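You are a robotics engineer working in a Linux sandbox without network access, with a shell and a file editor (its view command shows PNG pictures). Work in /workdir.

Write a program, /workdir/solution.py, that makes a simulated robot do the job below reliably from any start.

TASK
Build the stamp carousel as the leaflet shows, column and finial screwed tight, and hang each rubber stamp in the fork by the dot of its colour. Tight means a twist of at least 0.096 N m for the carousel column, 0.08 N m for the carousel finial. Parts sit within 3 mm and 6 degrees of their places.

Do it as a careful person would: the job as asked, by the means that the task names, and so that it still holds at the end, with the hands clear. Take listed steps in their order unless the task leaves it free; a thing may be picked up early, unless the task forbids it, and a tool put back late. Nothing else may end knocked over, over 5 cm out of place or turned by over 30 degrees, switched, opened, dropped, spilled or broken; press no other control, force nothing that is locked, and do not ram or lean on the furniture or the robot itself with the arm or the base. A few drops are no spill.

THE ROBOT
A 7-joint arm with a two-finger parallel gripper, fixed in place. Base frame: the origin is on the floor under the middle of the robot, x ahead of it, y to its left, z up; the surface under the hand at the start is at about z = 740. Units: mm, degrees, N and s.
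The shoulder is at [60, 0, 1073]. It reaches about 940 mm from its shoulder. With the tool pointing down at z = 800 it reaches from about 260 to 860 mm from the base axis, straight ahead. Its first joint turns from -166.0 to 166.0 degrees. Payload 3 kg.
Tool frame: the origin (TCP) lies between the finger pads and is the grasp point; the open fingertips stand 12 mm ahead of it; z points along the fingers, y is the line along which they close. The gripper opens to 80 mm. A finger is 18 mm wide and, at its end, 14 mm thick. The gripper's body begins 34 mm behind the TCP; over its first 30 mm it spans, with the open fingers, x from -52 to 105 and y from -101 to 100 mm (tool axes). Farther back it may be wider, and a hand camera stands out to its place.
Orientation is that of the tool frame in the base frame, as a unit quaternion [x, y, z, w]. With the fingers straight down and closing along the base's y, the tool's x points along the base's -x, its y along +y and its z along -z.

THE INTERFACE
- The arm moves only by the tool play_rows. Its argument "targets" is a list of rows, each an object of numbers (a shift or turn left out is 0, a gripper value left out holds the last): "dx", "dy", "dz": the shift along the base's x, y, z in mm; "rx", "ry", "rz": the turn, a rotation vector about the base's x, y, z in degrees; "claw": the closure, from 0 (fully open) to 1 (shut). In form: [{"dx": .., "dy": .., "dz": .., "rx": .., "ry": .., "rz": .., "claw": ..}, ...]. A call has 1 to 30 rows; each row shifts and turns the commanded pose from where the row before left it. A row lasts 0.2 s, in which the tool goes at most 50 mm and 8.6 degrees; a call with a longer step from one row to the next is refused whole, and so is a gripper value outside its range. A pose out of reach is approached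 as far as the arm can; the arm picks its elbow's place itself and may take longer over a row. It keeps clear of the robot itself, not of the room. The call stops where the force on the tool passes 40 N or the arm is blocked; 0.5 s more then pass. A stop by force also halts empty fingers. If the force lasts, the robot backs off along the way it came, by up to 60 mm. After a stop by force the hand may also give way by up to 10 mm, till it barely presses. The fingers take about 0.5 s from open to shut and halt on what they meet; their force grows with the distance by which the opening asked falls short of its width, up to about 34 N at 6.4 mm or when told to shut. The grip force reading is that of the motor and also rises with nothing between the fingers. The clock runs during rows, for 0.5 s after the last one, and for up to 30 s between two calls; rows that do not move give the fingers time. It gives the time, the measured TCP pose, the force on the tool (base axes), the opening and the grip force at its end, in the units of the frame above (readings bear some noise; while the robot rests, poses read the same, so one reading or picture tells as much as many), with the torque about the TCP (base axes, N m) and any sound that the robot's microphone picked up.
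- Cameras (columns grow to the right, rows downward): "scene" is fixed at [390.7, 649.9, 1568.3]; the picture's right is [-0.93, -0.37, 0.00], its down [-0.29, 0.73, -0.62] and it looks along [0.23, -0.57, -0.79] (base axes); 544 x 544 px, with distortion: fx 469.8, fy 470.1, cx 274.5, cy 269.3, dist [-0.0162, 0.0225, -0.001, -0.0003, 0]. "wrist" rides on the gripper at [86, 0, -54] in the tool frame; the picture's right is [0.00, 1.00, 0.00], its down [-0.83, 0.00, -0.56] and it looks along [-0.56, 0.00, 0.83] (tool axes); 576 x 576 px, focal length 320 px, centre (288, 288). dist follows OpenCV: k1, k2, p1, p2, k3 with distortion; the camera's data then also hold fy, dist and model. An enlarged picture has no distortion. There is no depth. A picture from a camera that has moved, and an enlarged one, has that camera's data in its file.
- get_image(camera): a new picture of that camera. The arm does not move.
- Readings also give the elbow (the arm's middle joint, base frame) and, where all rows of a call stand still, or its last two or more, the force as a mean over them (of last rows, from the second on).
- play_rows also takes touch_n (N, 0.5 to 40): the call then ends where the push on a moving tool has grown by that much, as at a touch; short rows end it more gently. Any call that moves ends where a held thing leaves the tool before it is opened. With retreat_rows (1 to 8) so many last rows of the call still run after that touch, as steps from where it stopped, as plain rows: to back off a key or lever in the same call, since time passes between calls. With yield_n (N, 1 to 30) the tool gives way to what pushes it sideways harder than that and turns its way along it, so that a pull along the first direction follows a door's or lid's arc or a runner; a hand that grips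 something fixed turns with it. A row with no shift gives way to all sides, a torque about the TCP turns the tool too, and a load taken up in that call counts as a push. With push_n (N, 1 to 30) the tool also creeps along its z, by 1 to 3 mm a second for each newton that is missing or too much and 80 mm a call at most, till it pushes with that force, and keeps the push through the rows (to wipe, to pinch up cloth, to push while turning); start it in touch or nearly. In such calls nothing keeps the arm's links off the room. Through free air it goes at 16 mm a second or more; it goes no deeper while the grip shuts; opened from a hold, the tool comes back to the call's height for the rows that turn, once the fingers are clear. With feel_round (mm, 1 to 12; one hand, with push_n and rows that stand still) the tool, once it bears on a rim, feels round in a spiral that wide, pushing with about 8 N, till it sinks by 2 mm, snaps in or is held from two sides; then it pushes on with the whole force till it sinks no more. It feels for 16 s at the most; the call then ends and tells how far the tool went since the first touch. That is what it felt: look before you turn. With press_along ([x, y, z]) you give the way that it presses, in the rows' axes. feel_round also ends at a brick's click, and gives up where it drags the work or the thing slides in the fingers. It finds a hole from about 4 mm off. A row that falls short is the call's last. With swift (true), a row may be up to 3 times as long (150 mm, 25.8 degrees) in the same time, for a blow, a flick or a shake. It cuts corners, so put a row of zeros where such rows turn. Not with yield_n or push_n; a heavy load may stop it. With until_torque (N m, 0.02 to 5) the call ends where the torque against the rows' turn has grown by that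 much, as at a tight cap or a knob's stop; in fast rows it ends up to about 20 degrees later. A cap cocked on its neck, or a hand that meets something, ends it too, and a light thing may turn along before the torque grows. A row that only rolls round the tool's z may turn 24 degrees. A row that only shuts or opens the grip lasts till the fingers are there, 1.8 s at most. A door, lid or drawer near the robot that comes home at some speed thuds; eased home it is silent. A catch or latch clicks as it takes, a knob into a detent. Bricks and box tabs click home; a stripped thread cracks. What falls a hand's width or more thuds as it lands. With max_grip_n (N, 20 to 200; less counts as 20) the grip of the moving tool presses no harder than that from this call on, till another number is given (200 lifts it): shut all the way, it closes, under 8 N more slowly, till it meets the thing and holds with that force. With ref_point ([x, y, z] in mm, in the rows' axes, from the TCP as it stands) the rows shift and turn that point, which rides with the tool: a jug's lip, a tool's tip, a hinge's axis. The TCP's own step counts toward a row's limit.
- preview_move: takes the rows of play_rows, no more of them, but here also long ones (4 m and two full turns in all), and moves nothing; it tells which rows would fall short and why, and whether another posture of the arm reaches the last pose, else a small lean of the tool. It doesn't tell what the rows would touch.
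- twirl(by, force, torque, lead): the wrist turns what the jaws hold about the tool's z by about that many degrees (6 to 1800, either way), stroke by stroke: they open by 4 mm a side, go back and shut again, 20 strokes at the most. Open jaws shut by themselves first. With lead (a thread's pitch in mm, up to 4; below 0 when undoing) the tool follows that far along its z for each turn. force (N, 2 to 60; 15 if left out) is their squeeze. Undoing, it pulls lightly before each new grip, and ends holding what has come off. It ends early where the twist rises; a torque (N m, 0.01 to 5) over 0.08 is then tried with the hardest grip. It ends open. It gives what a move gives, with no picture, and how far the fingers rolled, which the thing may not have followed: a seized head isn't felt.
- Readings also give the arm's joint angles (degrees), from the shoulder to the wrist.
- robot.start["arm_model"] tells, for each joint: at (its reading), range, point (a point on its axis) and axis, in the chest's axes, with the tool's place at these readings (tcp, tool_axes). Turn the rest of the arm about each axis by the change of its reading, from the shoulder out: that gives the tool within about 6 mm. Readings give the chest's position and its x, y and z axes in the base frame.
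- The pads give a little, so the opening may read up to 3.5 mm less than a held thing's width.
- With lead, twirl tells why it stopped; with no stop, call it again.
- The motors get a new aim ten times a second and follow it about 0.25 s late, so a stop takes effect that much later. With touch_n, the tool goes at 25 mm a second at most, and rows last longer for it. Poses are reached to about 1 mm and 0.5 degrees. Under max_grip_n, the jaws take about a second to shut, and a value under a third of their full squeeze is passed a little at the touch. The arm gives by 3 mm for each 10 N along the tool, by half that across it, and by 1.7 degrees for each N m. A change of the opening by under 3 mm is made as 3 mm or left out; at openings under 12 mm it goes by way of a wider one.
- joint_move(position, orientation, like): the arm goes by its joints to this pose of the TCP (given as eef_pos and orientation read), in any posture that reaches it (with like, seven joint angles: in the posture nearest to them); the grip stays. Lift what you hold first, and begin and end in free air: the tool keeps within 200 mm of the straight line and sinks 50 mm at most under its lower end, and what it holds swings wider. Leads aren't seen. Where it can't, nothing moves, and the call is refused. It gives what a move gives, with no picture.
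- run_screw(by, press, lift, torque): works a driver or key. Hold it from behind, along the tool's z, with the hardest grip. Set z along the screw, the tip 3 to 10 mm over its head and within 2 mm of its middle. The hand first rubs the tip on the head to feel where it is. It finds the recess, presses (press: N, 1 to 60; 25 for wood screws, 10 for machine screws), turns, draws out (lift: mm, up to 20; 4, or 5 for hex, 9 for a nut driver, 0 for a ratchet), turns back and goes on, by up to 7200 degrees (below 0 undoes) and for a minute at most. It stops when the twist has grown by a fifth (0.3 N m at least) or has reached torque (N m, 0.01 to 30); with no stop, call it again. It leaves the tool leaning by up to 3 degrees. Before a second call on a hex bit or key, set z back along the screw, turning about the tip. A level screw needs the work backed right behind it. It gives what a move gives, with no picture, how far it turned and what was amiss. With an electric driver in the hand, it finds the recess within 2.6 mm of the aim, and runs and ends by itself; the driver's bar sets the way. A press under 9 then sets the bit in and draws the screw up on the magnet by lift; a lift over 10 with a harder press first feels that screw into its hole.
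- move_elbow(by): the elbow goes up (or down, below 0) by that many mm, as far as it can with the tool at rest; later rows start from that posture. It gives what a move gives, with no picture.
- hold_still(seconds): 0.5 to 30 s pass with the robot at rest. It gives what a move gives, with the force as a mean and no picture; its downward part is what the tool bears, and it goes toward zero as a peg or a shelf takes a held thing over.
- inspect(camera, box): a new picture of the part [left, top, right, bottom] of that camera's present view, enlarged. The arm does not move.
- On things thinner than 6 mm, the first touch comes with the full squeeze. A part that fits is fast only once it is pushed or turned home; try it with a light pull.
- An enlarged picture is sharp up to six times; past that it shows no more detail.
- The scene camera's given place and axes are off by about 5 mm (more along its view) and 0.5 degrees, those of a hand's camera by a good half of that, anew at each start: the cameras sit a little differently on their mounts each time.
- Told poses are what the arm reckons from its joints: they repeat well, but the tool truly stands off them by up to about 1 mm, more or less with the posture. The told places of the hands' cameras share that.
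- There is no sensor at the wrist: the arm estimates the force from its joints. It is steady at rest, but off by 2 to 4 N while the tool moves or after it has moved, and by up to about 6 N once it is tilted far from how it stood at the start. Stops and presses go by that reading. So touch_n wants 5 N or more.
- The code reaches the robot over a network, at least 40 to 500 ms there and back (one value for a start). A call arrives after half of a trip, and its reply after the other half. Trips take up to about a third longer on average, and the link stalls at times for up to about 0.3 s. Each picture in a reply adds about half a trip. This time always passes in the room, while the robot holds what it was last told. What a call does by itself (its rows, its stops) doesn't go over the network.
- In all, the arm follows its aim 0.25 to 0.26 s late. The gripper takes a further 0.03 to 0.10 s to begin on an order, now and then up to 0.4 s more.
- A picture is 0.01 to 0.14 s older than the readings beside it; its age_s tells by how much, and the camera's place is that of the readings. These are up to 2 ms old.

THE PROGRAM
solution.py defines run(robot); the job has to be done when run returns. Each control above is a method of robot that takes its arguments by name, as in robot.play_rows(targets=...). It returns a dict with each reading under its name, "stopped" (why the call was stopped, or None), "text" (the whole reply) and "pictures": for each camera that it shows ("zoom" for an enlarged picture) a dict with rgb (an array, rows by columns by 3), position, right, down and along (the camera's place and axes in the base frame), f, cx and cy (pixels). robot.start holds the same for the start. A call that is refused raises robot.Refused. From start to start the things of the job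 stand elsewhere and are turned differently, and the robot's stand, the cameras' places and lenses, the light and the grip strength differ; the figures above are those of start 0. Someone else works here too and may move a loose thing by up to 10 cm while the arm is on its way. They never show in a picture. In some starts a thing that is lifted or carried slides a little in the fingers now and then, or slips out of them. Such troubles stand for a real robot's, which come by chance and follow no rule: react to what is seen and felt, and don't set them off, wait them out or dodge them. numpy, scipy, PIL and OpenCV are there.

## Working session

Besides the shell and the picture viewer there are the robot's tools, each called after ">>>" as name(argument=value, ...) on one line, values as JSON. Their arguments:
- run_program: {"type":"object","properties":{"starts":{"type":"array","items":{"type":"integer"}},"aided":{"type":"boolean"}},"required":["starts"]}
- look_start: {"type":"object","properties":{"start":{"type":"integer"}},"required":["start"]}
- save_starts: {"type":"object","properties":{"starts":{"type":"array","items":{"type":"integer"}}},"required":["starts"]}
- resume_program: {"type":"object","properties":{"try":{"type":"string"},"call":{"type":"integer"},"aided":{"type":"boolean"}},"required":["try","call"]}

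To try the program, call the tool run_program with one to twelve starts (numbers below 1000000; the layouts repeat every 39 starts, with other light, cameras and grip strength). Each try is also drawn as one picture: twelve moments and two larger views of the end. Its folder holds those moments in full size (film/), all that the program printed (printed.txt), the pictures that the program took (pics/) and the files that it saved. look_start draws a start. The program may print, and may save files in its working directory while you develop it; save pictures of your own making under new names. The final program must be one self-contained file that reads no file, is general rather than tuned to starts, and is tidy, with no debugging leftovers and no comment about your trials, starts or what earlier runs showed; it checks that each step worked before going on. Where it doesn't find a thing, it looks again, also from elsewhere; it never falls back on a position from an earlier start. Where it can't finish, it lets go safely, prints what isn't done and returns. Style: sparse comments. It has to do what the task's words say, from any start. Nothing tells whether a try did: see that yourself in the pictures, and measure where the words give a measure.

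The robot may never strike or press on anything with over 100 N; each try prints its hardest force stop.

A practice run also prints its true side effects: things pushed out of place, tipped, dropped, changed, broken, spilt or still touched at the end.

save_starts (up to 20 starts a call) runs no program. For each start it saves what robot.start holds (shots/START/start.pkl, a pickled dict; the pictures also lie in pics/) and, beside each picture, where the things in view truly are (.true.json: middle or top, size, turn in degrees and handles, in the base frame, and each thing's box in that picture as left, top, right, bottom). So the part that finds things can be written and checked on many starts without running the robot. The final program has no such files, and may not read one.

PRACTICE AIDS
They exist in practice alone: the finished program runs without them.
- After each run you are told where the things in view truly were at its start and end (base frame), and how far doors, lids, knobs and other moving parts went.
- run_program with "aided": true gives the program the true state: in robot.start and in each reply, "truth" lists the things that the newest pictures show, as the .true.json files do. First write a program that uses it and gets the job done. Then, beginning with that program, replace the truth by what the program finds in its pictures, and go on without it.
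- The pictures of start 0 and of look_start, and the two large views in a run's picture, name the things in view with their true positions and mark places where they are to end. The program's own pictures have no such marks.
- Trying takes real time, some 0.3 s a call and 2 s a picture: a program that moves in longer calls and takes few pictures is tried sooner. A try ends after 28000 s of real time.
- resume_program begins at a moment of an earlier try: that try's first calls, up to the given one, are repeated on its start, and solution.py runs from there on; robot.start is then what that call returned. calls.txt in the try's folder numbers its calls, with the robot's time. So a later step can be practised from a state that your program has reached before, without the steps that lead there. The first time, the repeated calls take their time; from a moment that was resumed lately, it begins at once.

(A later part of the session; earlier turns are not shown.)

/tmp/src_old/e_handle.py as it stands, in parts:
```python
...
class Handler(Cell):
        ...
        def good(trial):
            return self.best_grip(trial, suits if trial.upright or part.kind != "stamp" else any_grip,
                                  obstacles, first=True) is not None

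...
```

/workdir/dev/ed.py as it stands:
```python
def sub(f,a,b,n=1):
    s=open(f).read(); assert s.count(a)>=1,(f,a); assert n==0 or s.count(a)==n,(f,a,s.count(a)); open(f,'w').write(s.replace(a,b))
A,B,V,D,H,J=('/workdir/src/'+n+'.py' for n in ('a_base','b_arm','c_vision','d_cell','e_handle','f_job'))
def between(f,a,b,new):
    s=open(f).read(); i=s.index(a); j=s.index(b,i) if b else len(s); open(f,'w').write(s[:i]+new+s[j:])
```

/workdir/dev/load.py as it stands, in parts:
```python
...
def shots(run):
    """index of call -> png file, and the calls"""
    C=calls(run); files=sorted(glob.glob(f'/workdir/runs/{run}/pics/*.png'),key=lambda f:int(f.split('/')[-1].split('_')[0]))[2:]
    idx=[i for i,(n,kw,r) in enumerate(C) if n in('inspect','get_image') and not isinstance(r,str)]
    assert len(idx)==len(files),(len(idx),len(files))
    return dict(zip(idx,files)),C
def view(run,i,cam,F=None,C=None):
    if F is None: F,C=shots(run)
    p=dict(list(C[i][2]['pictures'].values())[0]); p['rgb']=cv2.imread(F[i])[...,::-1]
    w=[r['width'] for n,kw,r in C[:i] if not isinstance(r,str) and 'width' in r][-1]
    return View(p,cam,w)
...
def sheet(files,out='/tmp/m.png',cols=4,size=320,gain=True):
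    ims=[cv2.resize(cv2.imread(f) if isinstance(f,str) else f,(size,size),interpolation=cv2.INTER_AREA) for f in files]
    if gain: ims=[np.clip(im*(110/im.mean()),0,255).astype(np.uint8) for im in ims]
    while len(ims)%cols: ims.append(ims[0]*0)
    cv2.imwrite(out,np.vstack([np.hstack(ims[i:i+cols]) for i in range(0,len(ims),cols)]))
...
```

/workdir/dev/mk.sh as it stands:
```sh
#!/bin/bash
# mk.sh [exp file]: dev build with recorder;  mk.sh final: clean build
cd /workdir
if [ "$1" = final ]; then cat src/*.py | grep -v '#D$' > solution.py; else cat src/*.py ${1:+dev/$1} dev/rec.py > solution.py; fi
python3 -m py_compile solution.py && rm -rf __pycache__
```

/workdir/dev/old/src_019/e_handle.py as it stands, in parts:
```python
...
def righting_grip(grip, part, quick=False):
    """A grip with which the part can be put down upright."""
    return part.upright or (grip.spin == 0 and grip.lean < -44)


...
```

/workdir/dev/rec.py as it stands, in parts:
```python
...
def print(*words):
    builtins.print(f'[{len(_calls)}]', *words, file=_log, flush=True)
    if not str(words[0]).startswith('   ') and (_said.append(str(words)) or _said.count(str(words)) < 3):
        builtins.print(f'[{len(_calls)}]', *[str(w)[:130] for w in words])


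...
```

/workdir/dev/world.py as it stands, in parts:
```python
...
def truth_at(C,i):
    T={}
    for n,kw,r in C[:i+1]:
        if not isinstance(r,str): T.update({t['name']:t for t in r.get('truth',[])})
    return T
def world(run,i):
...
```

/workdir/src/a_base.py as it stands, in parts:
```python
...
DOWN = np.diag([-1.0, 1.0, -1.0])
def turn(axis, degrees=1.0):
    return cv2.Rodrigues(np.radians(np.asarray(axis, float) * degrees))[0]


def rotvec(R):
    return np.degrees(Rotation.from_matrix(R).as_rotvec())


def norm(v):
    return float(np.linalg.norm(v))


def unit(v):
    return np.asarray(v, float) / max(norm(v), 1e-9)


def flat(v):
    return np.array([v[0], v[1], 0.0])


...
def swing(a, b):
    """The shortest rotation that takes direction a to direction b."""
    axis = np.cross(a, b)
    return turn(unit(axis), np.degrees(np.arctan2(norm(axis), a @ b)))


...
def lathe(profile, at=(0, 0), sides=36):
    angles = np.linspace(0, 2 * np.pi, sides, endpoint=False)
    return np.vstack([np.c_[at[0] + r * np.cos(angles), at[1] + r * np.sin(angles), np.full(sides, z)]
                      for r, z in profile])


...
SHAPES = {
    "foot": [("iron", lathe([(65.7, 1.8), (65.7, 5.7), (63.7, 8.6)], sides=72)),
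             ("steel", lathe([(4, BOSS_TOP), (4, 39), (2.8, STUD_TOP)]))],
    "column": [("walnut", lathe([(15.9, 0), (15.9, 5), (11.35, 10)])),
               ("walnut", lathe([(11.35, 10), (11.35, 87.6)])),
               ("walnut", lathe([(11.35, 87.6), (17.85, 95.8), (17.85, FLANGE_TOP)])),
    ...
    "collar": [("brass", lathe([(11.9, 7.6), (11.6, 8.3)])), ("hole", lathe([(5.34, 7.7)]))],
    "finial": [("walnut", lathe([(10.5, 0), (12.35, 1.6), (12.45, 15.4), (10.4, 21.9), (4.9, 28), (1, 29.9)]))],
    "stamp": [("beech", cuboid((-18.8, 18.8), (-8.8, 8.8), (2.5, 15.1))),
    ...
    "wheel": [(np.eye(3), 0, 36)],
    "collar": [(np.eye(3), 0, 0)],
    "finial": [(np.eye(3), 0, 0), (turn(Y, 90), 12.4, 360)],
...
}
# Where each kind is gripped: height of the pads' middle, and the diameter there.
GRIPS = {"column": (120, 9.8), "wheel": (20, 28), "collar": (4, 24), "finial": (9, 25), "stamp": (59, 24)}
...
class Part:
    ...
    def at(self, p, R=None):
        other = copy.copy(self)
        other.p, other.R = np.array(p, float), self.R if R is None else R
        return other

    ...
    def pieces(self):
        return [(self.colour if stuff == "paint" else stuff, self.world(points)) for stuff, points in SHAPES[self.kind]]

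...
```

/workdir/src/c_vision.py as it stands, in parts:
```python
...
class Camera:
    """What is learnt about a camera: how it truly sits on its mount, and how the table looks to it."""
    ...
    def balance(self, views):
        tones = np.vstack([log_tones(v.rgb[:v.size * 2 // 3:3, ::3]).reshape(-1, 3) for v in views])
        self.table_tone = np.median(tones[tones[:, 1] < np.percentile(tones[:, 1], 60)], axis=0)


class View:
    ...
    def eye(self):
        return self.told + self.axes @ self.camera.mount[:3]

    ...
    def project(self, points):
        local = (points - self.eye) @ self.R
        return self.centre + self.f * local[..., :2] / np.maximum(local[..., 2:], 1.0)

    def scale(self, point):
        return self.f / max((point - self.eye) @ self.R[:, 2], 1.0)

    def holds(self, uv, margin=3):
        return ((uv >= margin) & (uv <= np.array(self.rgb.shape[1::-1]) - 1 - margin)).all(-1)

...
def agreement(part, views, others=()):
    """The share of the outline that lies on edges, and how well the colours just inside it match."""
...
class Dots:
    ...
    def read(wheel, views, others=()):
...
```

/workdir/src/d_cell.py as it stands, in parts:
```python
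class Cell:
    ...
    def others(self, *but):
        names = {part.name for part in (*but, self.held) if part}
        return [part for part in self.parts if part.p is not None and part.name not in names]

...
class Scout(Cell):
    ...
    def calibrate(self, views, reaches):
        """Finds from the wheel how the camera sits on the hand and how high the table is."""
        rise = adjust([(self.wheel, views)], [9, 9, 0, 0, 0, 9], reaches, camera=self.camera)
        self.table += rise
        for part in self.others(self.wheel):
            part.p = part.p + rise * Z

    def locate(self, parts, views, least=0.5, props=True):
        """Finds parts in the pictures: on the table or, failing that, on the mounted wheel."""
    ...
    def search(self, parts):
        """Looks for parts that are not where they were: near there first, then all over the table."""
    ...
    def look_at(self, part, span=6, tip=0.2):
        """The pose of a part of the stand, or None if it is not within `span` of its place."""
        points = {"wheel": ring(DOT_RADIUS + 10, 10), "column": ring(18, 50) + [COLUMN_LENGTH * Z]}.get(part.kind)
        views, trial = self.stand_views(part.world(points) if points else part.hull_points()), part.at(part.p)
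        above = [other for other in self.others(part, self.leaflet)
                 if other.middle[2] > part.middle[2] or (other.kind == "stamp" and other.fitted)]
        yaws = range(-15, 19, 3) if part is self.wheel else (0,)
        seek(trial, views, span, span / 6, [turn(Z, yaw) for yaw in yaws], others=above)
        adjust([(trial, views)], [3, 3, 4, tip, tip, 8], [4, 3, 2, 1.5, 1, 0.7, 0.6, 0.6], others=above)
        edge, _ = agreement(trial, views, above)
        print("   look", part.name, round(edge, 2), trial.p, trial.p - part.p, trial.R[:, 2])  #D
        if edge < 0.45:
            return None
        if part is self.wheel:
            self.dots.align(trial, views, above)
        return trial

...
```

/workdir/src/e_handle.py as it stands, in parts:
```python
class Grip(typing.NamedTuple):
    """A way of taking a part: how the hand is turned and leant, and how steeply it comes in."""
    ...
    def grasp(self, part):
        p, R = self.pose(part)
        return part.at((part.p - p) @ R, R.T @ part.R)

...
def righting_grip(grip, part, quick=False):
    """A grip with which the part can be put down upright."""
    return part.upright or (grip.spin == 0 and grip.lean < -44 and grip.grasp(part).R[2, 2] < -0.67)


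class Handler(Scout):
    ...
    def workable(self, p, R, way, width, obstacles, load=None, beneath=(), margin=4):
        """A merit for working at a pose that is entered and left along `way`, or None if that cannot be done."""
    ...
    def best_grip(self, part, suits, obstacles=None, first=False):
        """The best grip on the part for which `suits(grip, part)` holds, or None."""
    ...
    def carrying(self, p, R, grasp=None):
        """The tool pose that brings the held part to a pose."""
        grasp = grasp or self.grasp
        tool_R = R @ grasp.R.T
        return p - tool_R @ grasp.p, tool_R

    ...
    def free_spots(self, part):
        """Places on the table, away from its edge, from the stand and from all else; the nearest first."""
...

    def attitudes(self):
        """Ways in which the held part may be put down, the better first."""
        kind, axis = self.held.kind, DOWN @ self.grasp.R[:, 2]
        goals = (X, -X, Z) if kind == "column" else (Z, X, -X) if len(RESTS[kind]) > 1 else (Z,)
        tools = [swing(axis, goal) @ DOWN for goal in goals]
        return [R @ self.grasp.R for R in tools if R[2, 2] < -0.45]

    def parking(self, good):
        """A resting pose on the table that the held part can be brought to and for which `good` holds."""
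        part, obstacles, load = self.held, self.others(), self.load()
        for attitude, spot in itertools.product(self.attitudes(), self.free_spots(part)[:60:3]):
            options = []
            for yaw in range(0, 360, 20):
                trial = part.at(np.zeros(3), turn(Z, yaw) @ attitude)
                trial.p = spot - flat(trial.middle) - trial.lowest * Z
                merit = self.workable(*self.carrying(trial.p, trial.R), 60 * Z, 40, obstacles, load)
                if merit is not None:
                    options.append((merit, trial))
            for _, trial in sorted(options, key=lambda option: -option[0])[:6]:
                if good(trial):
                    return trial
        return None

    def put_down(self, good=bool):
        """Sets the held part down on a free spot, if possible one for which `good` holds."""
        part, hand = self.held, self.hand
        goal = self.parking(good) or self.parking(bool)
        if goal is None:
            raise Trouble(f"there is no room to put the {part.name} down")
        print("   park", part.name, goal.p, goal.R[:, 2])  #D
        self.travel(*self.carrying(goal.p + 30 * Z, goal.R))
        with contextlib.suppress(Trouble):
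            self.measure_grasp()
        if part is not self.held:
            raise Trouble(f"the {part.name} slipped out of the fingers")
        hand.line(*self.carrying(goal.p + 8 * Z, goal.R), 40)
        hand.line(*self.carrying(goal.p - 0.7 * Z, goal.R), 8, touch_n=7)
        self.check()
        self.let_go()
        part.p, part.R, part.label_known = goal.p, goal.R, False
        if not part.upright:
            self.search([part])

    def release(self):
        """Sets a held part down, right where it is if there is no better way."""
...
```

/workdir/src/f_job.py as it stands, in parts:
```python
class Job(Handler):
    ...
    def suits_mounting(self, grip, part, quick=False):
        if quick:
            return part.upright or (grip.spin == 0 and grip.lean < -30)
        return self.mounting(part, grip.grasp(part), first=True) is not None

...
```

>>> run_program(starts=[37,38,11,13,14,15], aided=true)

```text
start 37: the program ran to its end; ended at 3528 s after 2292 calls; force stops 0; side effects: none; picture: runs/021_start37/film.png
truly, at the start (base frame, mm): carousel wheel middle [207.0, 836.0, 755.0], turned -48.0 degrees; brass collar middle [211.0, 545.0, 744.0], turned -122.0 degrees; red rubber stamp middle [560.0, 411.0, 776.0], turned -135.0 degrees; orange rubber stamp middle [585.0, 612.0, 776.0], turned -72.0 degrees; yellow rubber stamp middle [308.0, 498.0, 776.0], turned -142.0 degrees; green rubber stamp middle [500.0, 571.0, 776.0], turned 66.0 degrees; blue rubber stamp middle [404.0, 447.0, 776.0], turned 142.0 degrees; purple rubber stamp middle [558.0, 485.0, 776.0], turned -27.0 degrees; pink rubber stamp middle [394.0, 272.0, 776.0], turned 102.0 degrees; brown rubber stamp middle [635.0, 317.0, 776.0], turned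 -31.0 degrees; black rubber stamp middle [628.0, 463.0, 776.0], turned -72.0 degrees; white rubber stamp middle [413.0, 337.0, 776.0], turned -67.0 degrees; carousel column middle [105.0, 651.0, 757.0], turned -176.0 degrees; carousel finial middle [32.0, 684.0, 755.0], turned 40.0 degrees; carousel foot middle [360.0, 644.0, 761.0], turned -45.0 degrees
truly, at the end (base frame, mm): carousel wheel middle [360.0, 644.0, 883.0], turned 103.0 degrees; brass collar middle [360.0, 644.0, 903.0], turned -169.0 degrees; red rubber stamp middle [441.0, 663.0, 861.0], turned 103.0 degrees; orange rubber stamp middle [414.0, 707.0, 861.0], turned 140.0 degrees; yellow rubber stamp middle [367.0, 727.0, 861.0], turned 175.0 degrees; green rubber stamp middle [318.0, 715.0, 861.0], turned -149.0 degrees; blue rubber stamp middle [285.0, 675.0, 861.0], turned -113.0 degrees; purple rubber stamp middle [281.0, 626.0, 861.0], turned -77.0 degrees; pink rubber stamp middle [307.0, 583.0, 861.0], turned -41.0 degrees; brown rubber stamp middle [354.0, 562.0, 861.0], turned -5.0 degrees; black rubber stamp middle [403.0, 575.0, 861.0], turned 34.0 degrees; white rubber stamp middle [436.0, 613.0, 861.0], turned 68.0 degrees; carousel column middle [361.0, 644.0, 843.0], turned -12.0 degrees; carousel finial middle [361.0, 644.0, 923.0], turned 88.0 degrees; carousel foot middle [361.0, 644.0, 761.0], turned -45.0 degrees
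[65] DROP column [283. 657. 960.] r 79
[66] Trying again: the column slipped out of the fingers
[142] DROP column [130. 622. 952.] r 232
[143] Trying again: the column slipped out of the fingers
[181] DROP column [ 73. 557. 870.] r 301
[529] SKEW black stamp 3 0.0
[593] SOUND heard thud
[593] Trying again: the red stamp slipped out of the fingers
[689] SOUND heard thud
[689] Trying again: the red stamp slipped out of the fingers
[793] Trying again: the orange stamp slipped out of the fingers
[1199] Trying again: the orange stamp cannot be got at
[1310] Trying again: the orange stamp does not sit in the fingers as it should
[1724] Trying again: the orange stamp cannot be got at
[1791] Trying again: the orange stamp slipped out of the fingers
[2104] SKEW blue stamp -15 4.0
[2291] The carousel is built and all stamps hang.
[2292] V col 843/0 whe 883/1 col 903/1 fin 923/0
[2292] V r 80.8..83.2 z 861..861 yaw -1..3 tilt 0 forks 6.5 5.5 9.5 8.5 7.5 4.5 3.5 2.5 1.5 0.5
[2292] cpu 185 calls 2292

start 38: the program ran to its end; ended at 2264 s after 1220 calls; force stops 0; side effects: none; picture: runs/021_start38/film.png
truly, at the start (base frame, mm): carousel wheel middle [313.0, 783.0, 755.0], turned -58.0 degrees; brass collar middle [494.0, 716.0, 744.0], turned 147.0 degrees; red rubber stamp middle [705.0, 259.0, 776.0], turned -67.0 degrees; orange rubber stamp middle [689.0, 497.0, 776.0], turned -15.0 degrees; yellow rubber stamp middle [621.0, 470.0, 776.0], turned 106.0 degrees; green rubber stamp middle [577.0, 269.0, 776.0], turned -42.0 degrees; blue rubber stamp middle [679.0, 401.0, 776.0], turned 103.0 degrees; purple rubber stamp middle [625.0, 311.0, 776.0], turned -79.0 degrees; pink rubber stamp middle [527.0, 112.0, 776.0], turned 4.0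 degrees; brown rubber stamp middle [662.0, 175.0, 776.0], turned -26.0 degrees; black rubber stamp middle [766.0, 350.0, 776.0], turned 24.0 degrees; white rubber stamp middle [438.0, 232.0, 776.0], turned -152.0 degrees; carousel column middle [358.0, 412.0, 757.0], turned 55.0 degrees; carousel finial middle [200.0, 538.0, 755.0], turned 147.0 degrees; carousel foot middle [502.0, 502.0, 761.0], turned -45.0 degrees
truly, at the end (base frame, mm): carousel wheel middle [503.0, 502.0, 883.0], turned -131.0 degrees; brass collar middle [396.0, 706.0, 751.0], turned -21.0 degrees; red rubber stamp middle [442.0, 555.0, 861.0], turned -131.0 degrees; orange rubber stamp middle [422.0, 509.0, 861.0], turned -97.0 degrees; yellow rubber stamp middle [432.0, 460.0, 861.0], turned -58.0 degrees; green rubber stamp middle [472.0, 427.0, 861.0], turned -24.0 degrees; blue rubber stamp middle [522.0, 423.0, 861.0], turned 13.0 degrees; purple rubber stamp middle [565.0, 449.0, 861.0], turned 49.0 degrees; pink rubber stamp middle [584.0, 495.0, 861.0], turned 85.0 degrees; brown rubber stamp middle [573.0, 545.0, 861.0], turned 121.0 degrees; black rubber stamp middle [535.0, 577.0, 861.0], turned 157.0 degrees; white rubber stamp middle [485.0, 581.0, 861.0], turned -167.0 degrees; carousel column middle [503.0, 502.0, 843.0], turned -11.0 degrees; carousel finial middle [503.0, 502.0, 923.0], turned 125.0 degrees; carousel foot middle [503.0, 502.0, 761.0], turned -45.0 degrees
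[217] DROP collar [434. 728. 861.] r 236
[218] Trying again: the collar slipped out of the fingers
[303] Trying again: the wheel slipped out of the fingers
[555] DROP orange stamp [689. 496. 876.] r 187
[556] Trying again: the orange stamp slipped out of the fingers
[677] SKEW yellow stamp 8 1.5
[777] DROP brown stamp [615. 199. 902.] r 323
[778] Trying again: the brown stamp slipped out of the fingers
[817] Trying again: the brown stamp slipped out of the fingers
[981] SKEW purple stamp -15 2.5
[1218] The carousel is built and all stamps hang.
[1219] V col 843/0 whe 883/0 col 751/230 fin 923/0
[1219] V r 80.8..82.5 z 861..861 yaw -2..1 tilt 0 forks 6.5 5.5 9.5 8.5 7.5 4.5 3.5 2.5 1.5 0.5
[1219] cpu 106 calls 1219

start 11: the program ran to its end; ended at 1939 s after 1161 calls; force stops 0; side effects: none; picture: runs/021_start11/film.png
truly, at the start (base frame, mm): carousel wheel middle [626.0, 460.0, 755.0], turned -177.0 degrees; brass collar middle [444.0, 257.0, 744.0], turned -104.0 degrees; red rubber stamp middle [511.0, -32.0, 776.0], turned -1.0 degrees; orange rubber stamp middle [707.0, 85.0, 776.0], turned -96.0 degrees; yellow rubber stamp middle [559.0, 147.0, 776.0], turned -10.0 degrees; green rubber stamp middle [586.0, -16.0, 776.0], turned -85.0 degrees; blue rubber stamp middle [505.0, 104.0, 776.0], turned -180.0 degrees; purple rubber stamp middle [719.0, -27.0, 776.0], turned 50.0 degrees; pink rubber stamp middle [406.0, -22.0, 776.0], turned 96.0 degrees; brown rubber stamp middle [667.0, -93.0, 776.0], turned 58.0 degrees; black rubber stamp middle [663.0, -214.0, 776.0], turned -21.0 degrees; white rubber stamp middle [645.0, 138.0, 776.0], turned 144.0 degrees; carousel column middle [418.0, 462.0, 757.0], turned 167.0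 degrees; carousel finial middle [394.0, 547.0, 755.0], turned -128.0 degrees; carousel foot middle [610.0, 250.0, 761.0], turned -90.0 degrees
truly, at the end (base frame, mm): carousel wheel middle [610.0, 250.0, 883.0], turned -154.0 degrees; brass collar middle [610.0, 250.0, 903.0], turned 35.0 degrees; red rubber stamp middle [575.0, 323.0, 861.0], turned -155.0 degrees; orange rubber stamp middle [538.0, 289.0, 861.0], turned -119.0 degrees; yellow rubber stamp middle [530.0, 240.0, 861.0], turned -84.0 degrees; green rubber stamp middle [551.0, 193.0, 861.0], turned -47.0 degrees; blue rubber stamp middle [596.0, 169.0, 861.0], turned -10.0 degrees; purple rubber stamp middle [646.0, 176.0, 861.0], turned 26.0 degrees; pink rubber stamp middle [683.0, 211.0, 861.0], turned 61.0 degrees; brown rubber stamp middle [692.0, 261.0, 861.0], turned 98.0 degrees; black rubber stamp middle [670.0, 307.0, 861.0], turned 133.0 degrees; white rubber stamp middle [626.0, 331.0, 861.0], turned 168.0 degrees; carousel column middle [610.0, 250.0, 843.0], turned 14.0 degrees; carousel finial middle [610.0, 250.0, 923.0], turned 73.0 degrees; carousel foot middle [610.0, 250.0, 761.0], turned -90.0 degrees
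[66] DROP column [611. 249. 958.] r 2
[68] Trying again: the column slipped out of the fingers
[395] SKEW red stamp -30 2.5
[419] SKEW red stamp 30 0.0
[443] SKEW red stamp 5 0.0
[584] SKEW white stamp 5 1.5
[606] SKEW white stamp 30 0.0
[710] DROP brown stamp [524. 165. 895.] r 120
[711] Trying again: the brown stamp slipped out of the fingers
[745] Trying again: the fingers did not close on the brown stamp
[770] Trying again: the fingers did not close on the brown stamp
[795] DROP brown stamp [456. 193. 823.] r 163
[796] Trying again: the brown stamp slipped out of the fingers
[1046] SKEW green stamp 5 4.0
[1158] The carousel is built and all stamps hang.
[1159] V col 843/0 whe 883/0 col 903/0 fin 923/0
[1159] V r 80.6..82.8 z 861..861 yaw -1..0 tilt 0 forks 6.5 5.5 9.5 8.5 7.5 4.5 3.5 2.5 1.5 0.5
[1159] cpu 72 calls 1159

start 13: the program ran to its end; ended at 1933 s after 1061 calls; force stops 0; side effects: none; picture: runs/021_start13/film.png
truly, at the start (base frame, mm): carousel wheel middle [727.0, 553.0, 755.0], turned 4.0 degrees; brass collar middle [446.0, 372.0, 744.0], turned -68.0 degrees; red rubber stamp middle [584.0, -125.0, 776.0], turned -123.0 degrees; orange rubber stamp middle [794.0, -42.0, 776.0], turned -21.0 degrees; yellow rubber stamp middle [576.0, 78.0, 776.0], turned 15.0 degrees; green rubber stamp middle [633.0, -18.0, 776.0], turned -102.0 degrees; blue rubber stamp middle [826.0, 94.0, 776.0], turned -166.0 degrees; purple rubber stamp middle [721.0, -81.0, 776.0], turned 34.0 degrees; pink rubber stamp middle [476.0, -130.0, 776.0], turned 152.0 degrees; brown rubber stamp middle [709.0, -267.0, 776.0], turned -64.0 degrees; black rubber stamp middle [844.0, -162.0, 776.0], turned 19.0 degrees; white rubber stamp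 middle [505.0, 41.0, 776.0], turned -50.0 degrees; carousel column middle [458.0, 180.0, 757.0], turned 23.0 degrees; carousel foot middle [660.0, 200.0, 761.0], turned -90.0 degrees
truly, at the end (base frame, mm): carousel wheel middle [660.0, 200.0, 883.0], turned 57.0 degrees; brass collar middle [660.0, 200.0, 903.0], turned -115.0 degrees; red rubber stamp middle [730.0, 156.0, 861.0], turned 58.0 degrees; orange rubber stamp middle [742.0, 206.0, 861.0], turned 94.0 degrees; yellow rubber stamp middle [724.0, 253.0, 861.0], turned 130.0 degrees; green rubber stamp middle [681.0, 280.0, 861.0], turned 165.0 degrees; blue rubber stamp middle [631.0, 277.0, 861.0], turned -159.0 degrees; purple rubber stamp middle [592.0, 245.0, 861.0], turned -123.0 degrees; pink rubber stamp middle [578.0, 197.0, 861.0], turned -87.0 degrees; brown rubber stamp middle [596.0, 149.0, 861.0], turned -51.0 degrees; black rubber stamp middle [639.0, 122.0, 861.0], turned -14.0 degrees; white rubber stamp middle [690.0, 124.0, 861.0], turned 22.0 degrees; carousel column middle [660.0, 200.0, 843.0], turned -24.0 degrees; carousel finial middle [660.0, 200.0, 923.0], turned 130.0 degrees; carousel foot middle [660.0, 200.0, 761.0], turned -90.0 degrees
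[288] DROP collar [660. 199. 928.] r 0
[290] Trying again: the collar slipped out of the fingers
[416] DROP black stamp [583.  53. 897.] r 166
[417] Trying again: the black stamp slipped out of the fingers
[480] DROP black stamp [510.   3. 830.] r 247
[481] Trying again: the black stamp slipped out of the fingers
[628] SKEW white stamp 15 2.5
[650] SKEW white stamp -15 4.0
[796] SKEW yellow stamp -5 2.5
[1058] The carousel is built and all stamps hang.
[1059] V col 843/0 whe 883/0 col 903/0 fin 923/0
[1059] V r 80.8..83.1 z 861..861 yaw -0..1 tilt 0 forks 6.5 5.5 9.5 8.5 7.5 4.5 3.5 2.5 1.5 0.5
[1059] cpu 76 calls 1059

start 14: the program ran to its end; ended at 2772 s after 1591 calls; force stops 0; side effects: none; picture: runs/021_start14/film.png
truly, at the start (base frame, mm): carousel wheel middle [686.0, 434.0, 755.0], turned -170.0 degrees; brass collar middle [767.0, 189.0, 744.0], turned 119.0 degrees; red rubber stamp middle [544.0, -89.0, 776.0], turned -120.0 degrees; orange rubber stamp middle [704.0, -40.0, 776.0], turned -73.0 degrees; yellow rubber stamp middle [512.0, 38.0, 776.0], turned -168.0 degrees; green rubber stamp middle [628.0, -67.0, 776.0], turned -115.0 degrees; blue rubber stamp middle [664.0, 28.0, 776.0], turned -24.0 degrees; purple rubber stamp middle [808.0, 26.0, 776.0], turned 45.0 degrees; pink rubber stamp middle [358.0, 12.0, 776.0], turned -53.0 degrees; brown rubber stamp middle [497.0, -221.0, 776.0], turned 46.0 degrees; black rubber stamp middle [752.0, -156.0, 776.0], turned 5.0 degrees; white rubber stamp middle [576.0, 70.0, 776.0], turned -26.0 degrees; carousel column middle [416.0, 358.0, 757.0], turned -174.0 degrees; carousel finial middle [346.0, 477.0, 755.0], turned 58.0 degrees; carousel foot middle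 [610.0, 200.0, 761.0], turned -90.0 degrees
truly, at the end (base frame, mm): carousel wheel middle [612.0, 201.0, 883.0], turned 66.0 degrees; brass collar middle [612.0, 201.0, 903.0], turned -80.0 degrees; red rubber stamp middle [686.0, 168.0, 861.0], turned 63.0 degrees; orange rubber stamp middle [691.0, 219.0, 861.0], turned 103.0 degrees; yellow rubber stamp middle [667.0, 261.0, 861.0], turned 138.0 degrees; green rubber stamp middle [620.0, 283.0, 861.0], turned 171.0 degrees; blue rubber stamp middle [572.0, 271.0, 861.0], turned -150.0 degrees; purple rubber stamp middle [537.0, 234.0, 861.0], turned -115.0 degrees; pink rubber stamp middle [533.0, 184.0, 861.0], turned -77.0 degrees; brown rubber stamp middle [558.0, 140.0, 861.0], turned -42.0 degrees; black rubber stamp middle [604.0, 120.0, 861.0], turned -5.0 degrees; white rubber stamp middle [652.0, 131.0, 861.0], turned 31.0 degrees; carousel column middle [612.0, 201.0, 843.0], turned -2.0 degrees; carousel finial middle [612.0, 201.0, 923.0], turned 95.0 degrees; carousel foot middle [612.0, 201.0, 761.0], turned -93.0 degrees
[142] DROP white stamp [527. 150. 902.] r 98
[143] Trying again: the white stamp slipped out of the fingers
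[583] DROP white stamp [406. 166. 793.] r 285
[584] Trying again: the white stamp slipped out of the fingers
[747] DROP white stamp [431. 157. 802.] r 272
[840] SKEW red stamp 30 0.0
[864] SKEW red stamp 30 0.0
[1054] SKEW blue stamp -15 0.0
[1123] SKEW purple stamp -8 0.0
[1148] SKEW purple stamp 3 4.0
[1396] SKEW yellow stamp 8 1.5
[1588] The carousel is built and all stamps hang.
[1589] V col 843/0 whe 883/0 col 903/0 fin 923/0
[1589] V r 80.6..82.4 z 861..861 yaw -3..1 tilt 0 forks 6.5 5.5 9.5 8.5 7.5 4.5 3.5 2.5 1.5 0.5
[1589] cpu 168 calls 1589

start 15: the program ran to its end; ended at 1810 s after 987 calls; force stops 0; side effects: none; picture: runs/021_start15/film.png
truly, at the start (base frame, mm): carousel wheel middle [715.0, 525.0, 755.0], turned -169.0 degrees; brass collar middle [545.0, 63.0, 744.0], turned 15.0 degrees; red rubber stamp middle [626.0, -103.0, 776.0], turned -108.0 degrees; orange rubber stamp middle [767.0, 21.0, 776.0], turned -92.0 degrees; yellow rubber stamp middle [536.0, -14.0, 776.0], turned -74.0 degrees; green rubber stamp middle [705.0, -75.0, 776.0], turned -69.0 degrees; blue rubber stamp middle [692.0, 82.0, 776.0], turned -129.0 degrees; purple rubber stamp middle [823.0, -68.0, 776.0], turned -70.0 degrees; pink rubber stamp middle [465.0, -193.0, 776.0], turned -1.0 degrees; brown rubber stamp middle [487.0, -84.0, 776.0], turned -36.0 degrees; black rubber stamp middle [757.0, -167.0, 776.0], turned 139.0 degrees; white rubber stamp middle [478.0, -10.0, 776.0], turned -179.0 degrees; carousel column middle [420.0, 303.0, 757.0], turned 111.0 degrees; carousel finial middle [511.0, 403.0, 755.0], turned -135.0 degrees; carousel foot middle [660.0, 200.0, 761.0], turned -90.0 degrees
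truly, at the end (base frame, mm): carousel wheel middle [659.0, 200.0, 883.0], turned 57.0 degrees; brass collar middle [659.0, 199.0, 903.0], turned 118.0 degrees; red rubber stamp middle [728.0, 156.0, 861.0], turned 57.0 degrees; orange rubber stamp middle [742.0, 205.0, 861.0], turned 94.0 degrees; yellow rubber stamp middle [723.0, 252.0, 861.0], turned 129.0 degrees; green rubber stamp middle [680.0, 279.0, 861.0], turned 165.0 degrees; blue rubber stamp middle [630.0, 276.0, 861.0], turned -159.0 degrees; purple rubber stamp middle [591.0, 244.0, 861.0], turned -123.0 degrees; pink rubber stamp middle [578.0, 195.0, 861.0], turned -87.0 degrees; brown rubber stamp middle [596.0, 148.0, 861.0], turned -51.0 degrees; black rubber stamp middle [639.0, 121.0, 861.0], turned -14.0 degrees; white rubber stamp middle [689.0, 123.0, 861.0], turned 22.0 degrees; carousel column middle [659.0, 199.0, 843.0], turned -26.0 degrees; carousel finial middle [659.0, 199.0, 923.0], turned 22.0 degrees; carousel foot middle [659.0, 199.0, 761.0], turned -90.0 degrees
[68] DROP column [662. 199. 908.] r 2
[70] Trying again: the column slipped out of the fingers
[384] SKEW black stamp -5 0.0
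[407] SKEW black stamp -15 1.5
[610] DROP green stamp [544.  82. 898.] r 164
[611] Trying again: the green stamp slipped out of the fingers
[663] SKEW green stamp -45 4.0
[812] SKEW pink stamp -30 0.0
[836] SKEW pink stamp 8 0.0
[985] The carousel is built and all stamps hang.
[986] V col 843/0 whe 883/1 col 903/0 fin 923/0
[986] V r 80.5..83.2 z 861..861 yaw -1..0 tilt 0 forks 6.5 5.5 9.5 8.5 7.5 4.5 3.5 2.5 1.5 0.5
[986] cpu 60 calls 986
```

```bash
cd /workdir
grep -v "label\|  wheel 0\|via" runs/021_start38/log.txt | awk -F'[][]' '$2>=205 && $2<=420' | cut -c1-150 | head -60
```

```text
[206]    refind collar 0.86 0.96 [494.61 716.21 738.85] [ 0.6  -0.54 -0.  ]
[210]    refind collar 0.92 0.95 [494.05 716.04 738.85] [-0.56 -0.17  0.  ]
[215]    grasp collar 0 0.92 [ 0.25 -0.3  -0.59] [-0.01 -0.47 -0.44]
[215]    park collar [112.28 678.01 738.85] [ 0. -0.  1.]
[217]    refused joint_move injected
[217] DROP collar [434. 728. 861.] r 236
[218] Trying again: the collar slipped out of the fingers
[228]    propped collar 0.45 0.26 0.46 [672.67 503.27 766.35] [-0.32  0.33  0.89] 0.0
[228]    propped collar 0.45 0.04 0.0 [643.39 390.69 743.59] [0.48 0.38 0.79] 0.0
[228]    propped collar 0.45 0.45 0.9 [392.93 699.4  757.12] [0.21 0.66 0.72] 0.0
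[228]    locate collar None [0.01 0.01 1.  ]
[255]    propped collar 0.5 0.2 0.45 [657.27 178.03 744.08] [-0.53  0.17  0.83] 0.0
[255]    propped collar 0.46 0.03 0.49 [758.83 348.07 742.88] [-0.19 -0.28  0.94] 0.0
[255]    propped collar 0.45 0.16 0.37 [681.44 501.4  745.36] [-0.59 -0.05  0.81] 0.0
[255]    propped collar 0.42 0.37 0.95 [393.53 701.38 749.56] [0.15 0.69 0.71] 0.0
[255]    locate collar None [0.01 0.01 1.  ]
[279]    propped collar 0.52 0.13 0.36 [656.39 178.65 744.42] [-0.42 -0.02  0.91] 0.0
[279]    propped collar 0.51 0.19 0.55 [758.85 346.59 743.03] [-0.27 -0.21  0.94] 0.0
[279]    propped collar 0.47 -0.05 0.05 [685.61 503.62 740.57] [-0.33 -0.06  0.94] 0.0
[279]    propped collar 0.44 0.23 0.44 [572.83 277.04 746.61] [-0.58  0.19  0.79] 0.0
[279]    locate collar None [0.01 0.01 1.  ]
[288]    look column 0.74 [502.78 501.98 767.21] [-0.18  0.09  0.36] [ 0. -0.  1.]
[291]    fetch wheel [313.43 782.6  738.85] [-0.  0.  1.] Grip(spin=-60, lean=-12, slant=0)
[296]    refind wheel 0.94 0.82 [313.5  782.38 738.85] [ 0.07 -0.22  0.  ]
[300]    refind wheel 0.91 0.76 [313.07 782.42 738.85] [-0.43  0.04  0.  ]
[303] Trying again: the wheel slipped out of the fingers
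[314]    locate wheel [312.92 783.38 738.85] [ 0. -0.  1.]
[323]    look column 0.72 [502.7  502.04 767.06] [-0.08  0.06  0.21] [ 0. -0.  1.]
[326]    fetch wheel [312.92 783.38 738.85] [ 0. -0.  1.] Grip(spin=-60, lean=-12, slant=0)
[331]    refind wheel 0.92 0.82 [312.93 783.06 738.85] [ 0.01 -0.31  0.  ]
[335]    refind wheel 0.91 0.79 [312.75 782.96 738.85] [-0.18 -0.1  -0.  ]
[340]    grasp wheel 0 0.92 [ 0.1  -0.16  0.27] [-0.19 -0.03  0.01]
[345]    grasp wheel 0 0.93 [-0.08  0.58 -0.55] [-0.11 -0.13  0.12]
[348]    grasp wheel 0 0.92 [-0.3  -0.18 -0.13] [0.08 0.02 0.03]
[353]    grasp wheel 0 0.89 [-0.1   0.03  0.08] [-0.04 -0.21  0.04]
[353]    mount wheel [ -0.06   0.4  -50.06] [-0.1  0.6 -3.6] 
[366]    look wheel 0.94 [502.68 502.48 867.24] [-0.02  0.44 -0.16] [-0.  0.  1.]
[366]    == collar at 765.6
[375]    look collar 0.41 [502.7  498.56 895.98] [ 0.02 -3.91 -0.38] [-0.01 -0.06  1.  ]
[384]    look collar 0.47 [502.71 498.37 895.85] [ 0.03 -4.1  -0.51] [ 0.01 -0.06  1.  ]
[384]    == finial at 804.0
[393]    look wheel 0.93 [502.66 502.42 867.16] [-0.05  4.05 -0.08] [-0.  0.  1.]
[396]    fetch finial [198.96 537.44 738.85] [ 0. -0.  1.] Grip(spin=165, lean=0, slant=0)
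[401]    refind finial 0.8 0.54 [199.6  537.15 738.85] [ 0.64 -0.29  0.  ]
[405]    refind finial 0.79 0.43 [199.63 537.69 738.85] [0.03 0.54 0.  ]
[410]    grasp finial 0 0.87 [ 0.49  0.23 -0.43] [ 0.03 -1.61 -0.18]
[414]    grasp finial 0 0.86 [ 0.31  0.03 -0.06] [-0.01 -0.05 -0.12]
[418]    grasp finial 0 0.84 [-0.13  0.5  -0.74] [-0.11 -1.26  0.11]
```

```bash
cd /workdir; grep -v "label\|grasp\|  wheel\|propped\|refind\|via\|look wheel" runs/021_start37/log.txt | awk -F'[][]' '$2>=793 && $2<=1330' | cut -c1-125 | head -44
```

```text
[793] SOUND heard thud
[793] Trying again: the orange stamp slipped out of the fingers
[812]    locate orange stamp [513.76 532.61 758.62] [-0.34 -0.93 -0.13]
[815]    fetch orange stamp [513.76 532.61 758.62] [-0.34 -0.93 -0.13] None
[815]    relay orange stamp Grip(spin=0, lean=-15, slant=0)
[829]    park orange stamp [553.37 183.6  758.92] [ 1.  0. -0.]
[850]    locate orange stamp [559.08 183.72 759.19] [ 0.99 -0.   -0.14]
[853]    fetch orange stamp [559.08 183.72 759.19] [ 0.99 -0.   -0.14] None
[853]    relay orange stamp Grip(spin=0, lean=-45, slant=0)
[867]    park orange stamp [553.37 183.6  758.92] [1. 0. 0.]
[888]    locate orange stamp [557.92 183.84 759.17] [ 0.99  0.   -0.14]
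[891]    fetch orange stamp [557.92 183.84 759.17] [ 0.99  0.   -0.14] None
[891]    relay orange stamp Grip(spin=0, lean=-37, slant=0)
[905]    park orange stamp [553.37 183.6  758.92] [ 1.  0. -0.]
[926]    locate orange stamp [557.24 184.28 760.22] [ 0.99 -0.   -0.14]
[929]    fetch orange stamp [557.24 184.28 760.22] [ 0.99 -0.   -0.14] None
[929]    relay orange stamp Grip(spin=0, lean=-37, slant=0)
[946]    park orange stamp [553.37 183.6  758.92] [ 1. -0. -0.]
[967]    locate orange stamp [557.83 183.36 759.12] [ 0.99  0.   -0.14]
[970]    fetch orange stamp [557.83 183.36 759.12] [ 0.99  0.   -0.14] None
[970]    relay orange stamp Grip(spin=0, lean=-45, slant=0)
[984]    park orange stamp [553.37 183.6  758.92] [1. 0. 0.]
[1005]    locate orange stamp [556.84 184.49 759.48] [ 0.99 -0.   -0.14]
[1008]    fetch orange stamp [556.84 184.49 759.48] [ 0.99 -0.   -0.14] None
[1008]    relay orange stamp Grip(spin=0, lean=-45, slant=1)
[1022]    park orange stamp [553.37 183.6  758.92] [ 1. -0. -0.]
[1043]    locate orange stamp [558.31 183.9  758.83] [ 0.99  0.   -0.14]
[1046]    fetch orange stamp [558.31 183.9  758.83] [ 0.99  0.   -0.14] None
[1046]    relay orange stamp Grip(spin=0, lean=-37, slant=0)
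[1060]    park orange stamp [553.37 183.6  758.92] [ 1.  0. -0.]
[1081]    locate orange stamp [557.9  184.1  760.13] [ 0.99  0.   -0.14]
[1084]    fetch orange stamp [557.9  184.1  760.13] [ 0.99  0.   -0.14] None
[1084]    relay orange stamp Grip(spin=0, lean=-45, slant=0)
[1098]    park orange stamp [553.37 183.6  758.92] [ 1.  0. -0.]
[1119]    locate orange stamp [557.74 183.87 759.58] [ 0.99  0.   -0.14]
[1122]    fetch orange stamp [557.74 183.87 759.58] [ 0.99  0.   -0.14] None
[1122]    relay orange stamp Grip(spin=0, lean=0, slant=0)
[1137]    park orange stamp [622.52 171.41 758.92] [-0.94  0.34  0.  ]
[1159]    locate orange stamp [617.9  173.01 759.85] [-0.93  0.34 -0.15]
[1162]    fetch orange stamp [617.9  173.01 759.85] [-0.93  0.34 -0.15] None
[1162]    relay orange stamp Grip(spin=0, lean=0, slant=0)
[1177]    park orange stamp [622.52 171.41 758.92] [-0.94  0.34  0.  ]
[1199]    locate orange stamp [619.02 173.34 759.24] [-0.93  0.35 -0.15]
[1199] Trying again: the orange stamp cannot be got at
```

```bash
cd /workdir; export OMP_NUM_THREADS=1; for k in column wheel collar finial; do echo -n "$k: "; cat runs/01[89]_*/log.txt runs/02*/log.txt | grep "look $k" | awk '{print $4}' | sort -n | awk '{a[NR]=$1} END {for(i=1;i<=NR;i++) if (a[i]<0.7 && a[i]>0.3) printf "%s ",a[i]; print "| n",NR,"median",a[int(NR/2)]}' | cut -c1-400; done; cat > /tmp/a.py <<'E'
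exec(open('/workdir/dev/world.py').read())
run='021_start38'; F,C=shots(run); cam=Camera(); ims=[]
T=truth_at(C,280); print(T['brass collar'])
c=np.array(T['brass collar']['centre'],float)
for i in F:
    if 218<i<340:
        v=view(run,i,cam,F,C); u=v.project(c).astype(int); s=int(30*v.scale(c))
        if v.holds(u,s) and s>25: ims.append(v.rgb[u[1]-s:u[1]+s,u[0]-s:u[0]+s,::-1])
print(len(ims)); sheet(ims[:10]+[F[375],F[372]],cols=6,size=200)
E
python3 /tmp/a.py
```

```text
column: 0.35 0.35 0.36 0.37 0.37 0.37 0.37 0.37 0.38 0.38 0.38 0.38 0.38 0.38 0.39 0.39 0.39 0.39 0.39 0.39 0.39 0.58 0.59 0.61 0.63 0.63 0.65 0.65 0.66 0.68 | n 92 median 0.81
wheel: 0.38 0.69 | n 881 median 0.94
collar: 0.41 0.47 | n 20 median 0.89
finial: | n 38 median 0.91
{'name': 'brass collar', 'centre': [396.0, 706.0, 751.0], 'size': [22.0, 22.0, 9.0], 'yaw': 69.0, 'tilt': 90, 'foot_top_z': [740.0, 762.0]}
7
```

View /tmp/m.png

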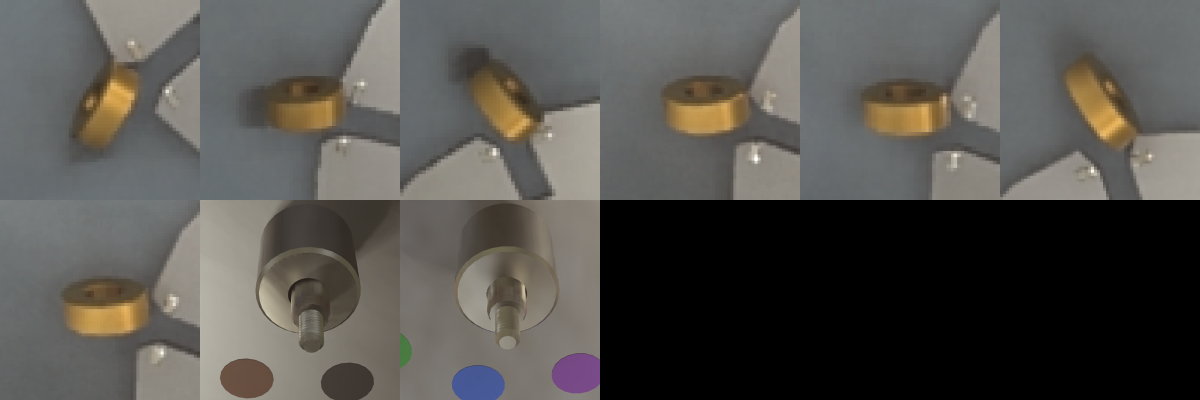

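```bash
cd /workdir; export OMP_NUM_THREADS=1; cat > /tmp/e.py <<'E'
exec(open('/workdir/dev/ed.py').read())
sub(H,''' and grip.lean < -44 and grip.grasp(part).R[2, 2] < -0.67)''',''' and grip.lean < -44)''')
sub(A,'''    "finial": [("walnut", lathe([(10.5''','''    "collar on edge": [("brass", lathe([(11.7, 0.2), (11.7, 8.2)]))],
    "finial": [("walnut", lathe([(10.5''')
sub(A,'''    "collar": [(np.eye(3), 0, 0)],''','''    "collar": [(np.eye(3), 0, 0), (turn(Y, 90), 11.5, 180)],''')
sub(A,'''        return [(self.colour if stuff == "paint" else stuff, self.world(points)) for stuff, points in SHAPES[self.kind]]''',
'''        shape = SHAPES["collar on edge" if self.kind == "collar" and not self.upright else self.kind]
        return [(self.colour if stuff == "paint" else stuff, self.world(points)) for stuff, points in shape]''')
sub(A,'''# Where each kind is gripped''','''# For putting down: how far the hand may tilt, and from what tilt the part still falls on to its base.
TILTS = {"column": (63, 0), "wheel": (63, 0), "collar": (27, 66), "finial": (25, 24), "stamp": (45, 10)}
# Where each kind is gripped''')
between(H,'    def attitudes(self):','    def put_down(','''    def attitudes(self):
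        """Ways in which the held part may be put down, the better first: as it is let go, and as it then rests."""
        kind, held = self.held.kind, DOWN @ self.grasp.R
        most, spare = TILTS[kind]
        for goal in {"column": (X, -X, Z), "wheel": (Z,), "collar": (Z, -Z)}.get(kind, (Z, X, -X)):
            tilt = rotvec(swing(held[:, 2], goal))
            if norm(tilt) < most + spare * abs(goal[2]):
                yield turn(unit(tilt), min(norm(tilt), most)) @ held, np.eye(3) if kind == "collar" else turn(tilt) @ held

    def parking(self, good):
        """A pose on the table that the held part can be brought to, such that `good` holds once it rests."""
        def placed(spot, R):
            trial = self.held.at(np.zeros(3), R)
            return trial.at(spot - flat(trial.middle) - trial.lowest * Z)

        obstacles, load = self.others(), self.load()
        for (attitude, rest), spot in itertools.product(self.attitudes(), self.free_spots(self.held)[:60:3]):
            merits = {}
            for yaw in range(0, 360, 20):
                trial = placed(spot, turn(Z, yaw) @ attitude)
                merit = self.workable(*self.carrying(trial.p, trial.R), 60 * Z, 40, obstacles, load)
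                if merit is not None:
                    merits[yaw] = merit
            for yaw in sorted(merits, key=merits.get, reverse=True)[:6]:
                if good(placed(spot, turn(Z, yaw) @ rest)):
                    return placed(spot, turn(Z, yaw) @ attitude)
        return None

''')
sub(H,'''        if not part.upright:
            self.search([part])

    def release''','''        if part.R[2, 2] < 0.9995:
            self.search([part])

    def release''')
sub(J,'''            return part.upright or (grip.spin == 0 and grip.lean < -30)''','''            return part.upright or (part is not self.collar and grip.spin == 0 and grip.lean < -30)''')
sub(J,'part is not self.collar and grip.spin','part.kind != "collar" and grip.spin')
sub(D,'''        if edge < 0.45:
            return None
        if part is self.wheel:''','''        if edge < (0.62 if part in (self.collar, self.finial) else 0.47):
            return None
        if part is self.wheel:''')
E
python3 /tmp/e.py; dev/mk.sh inj.py; cat > /tmp/a.py <<'E'
exec(open('/workdir/dev/world.py').read())
import time
run='021_start38'; F,C=shots(run); job,T=world(run,216)
vs=[view(run,i,job.camera,F,C) for i in F if i<30]; job.camera.balance(vs)
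job.wheel.p=np.array([313.43,782.6,738.85]); job.table=738.85
job.calibrate(vs,[8,6,4,3,2,2,1,1]); print(job.table,job.camera.mount)
for a,b in ((218,229),(218,256)):
    views=[view(run,i,job.camera,F,C) for i in F if a<i<b]
    job.locate([job.collar],views,0.6); c=job.collar
    if c.p is not None: print(c.middle,agreement(c,views,job.others(c)))
print(job.best_grip(c,job.suits_mounting),job.best_grip(c,righting_grip),job.best_grip(c,any_grip))
for g in (Grip(0,-45),Grip(0,0),Grip(180,-15)):
    job.held,job.grasp=c,g.grasp(c); t=time.time(); goal=job.parking(lambda m: job.best_grip(m,job.suits_mounting,first=True))
    print(g,None if goal is None else (goal.p,goal.R[:,2],job.carrying(goal.p,goal.R)[0]),time.time()-t)
job.held=None
for part,R,lift in ((job.stamps[3],turn(Y,98),19),(job.stamps[3],turn(Y,86)@turn(Z,90),8.7),(job.finial,turn(Y,90),12.4)):
    part.p,part.R=np.array([450,330,job.table+lift]),R
    job.held,job.grasp=part,Grip(0,-45).grasp(part); goal=job.parking(bool); print(part.name,goal.p,goal.R[:,2],job.carrying(goal.p,goal.R)[0])
E
python3 /tmp/a.py 2>&1 | cut -c1-200 | grep -v propped
```

```text
738.852403553372 [-1.81  0.39 -0.32  0.07  0.07  0.3 ]
   locate collar [394.86 702.19 750.37] [ 0.37  0.93 -0.02]
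[396.39 706.05 750.31] (np.float64(0.8913043478260869), np.float64(0.8407385531896935))
   locate collar [395.22 702.04 750.38] [ 0.36  0.93 -0.01]
[396.73 705.91 750.32] (np.float64(0.9394904458598726), np.float64(0.7832531510915571))
None None None
Grip(spin=0, lean=-45, slant=0.0) (array([113.62, 678.01, 742.72]), array([-0.32, -0.  ,  0.95]), array([115.75, 678.01, 749.85])) 0.1458895206451416
Grip(spin=0, lean=0, slant=0.0) (array([115.13, 680.4 , 749.62]), array([-0.69, -0.58,  0.44]), array([113.42, 678.97, 754.06])) 0.14963626861572266
Grip(spin=180, lean=-15, slant=0.0) (array([109.95, 676.05, 753.43]), array([ 0.56,  0.47, -0.68]), array([113.47, 679.01, 753.73])) 0.14737796783447266
orange stamp [393.49 294.59 741.5 ] [-0.11 -0.09  0.99] [389.24 291.02 802.04]
orange stamp [389.69 291.4  738.85] [-0. -0.  1.] [392.07 293.4  800.2 ]
finial [206.55 504.12 743.13] [-0.17 -0.3   0.94] [206.46 503.96 754.89]
```

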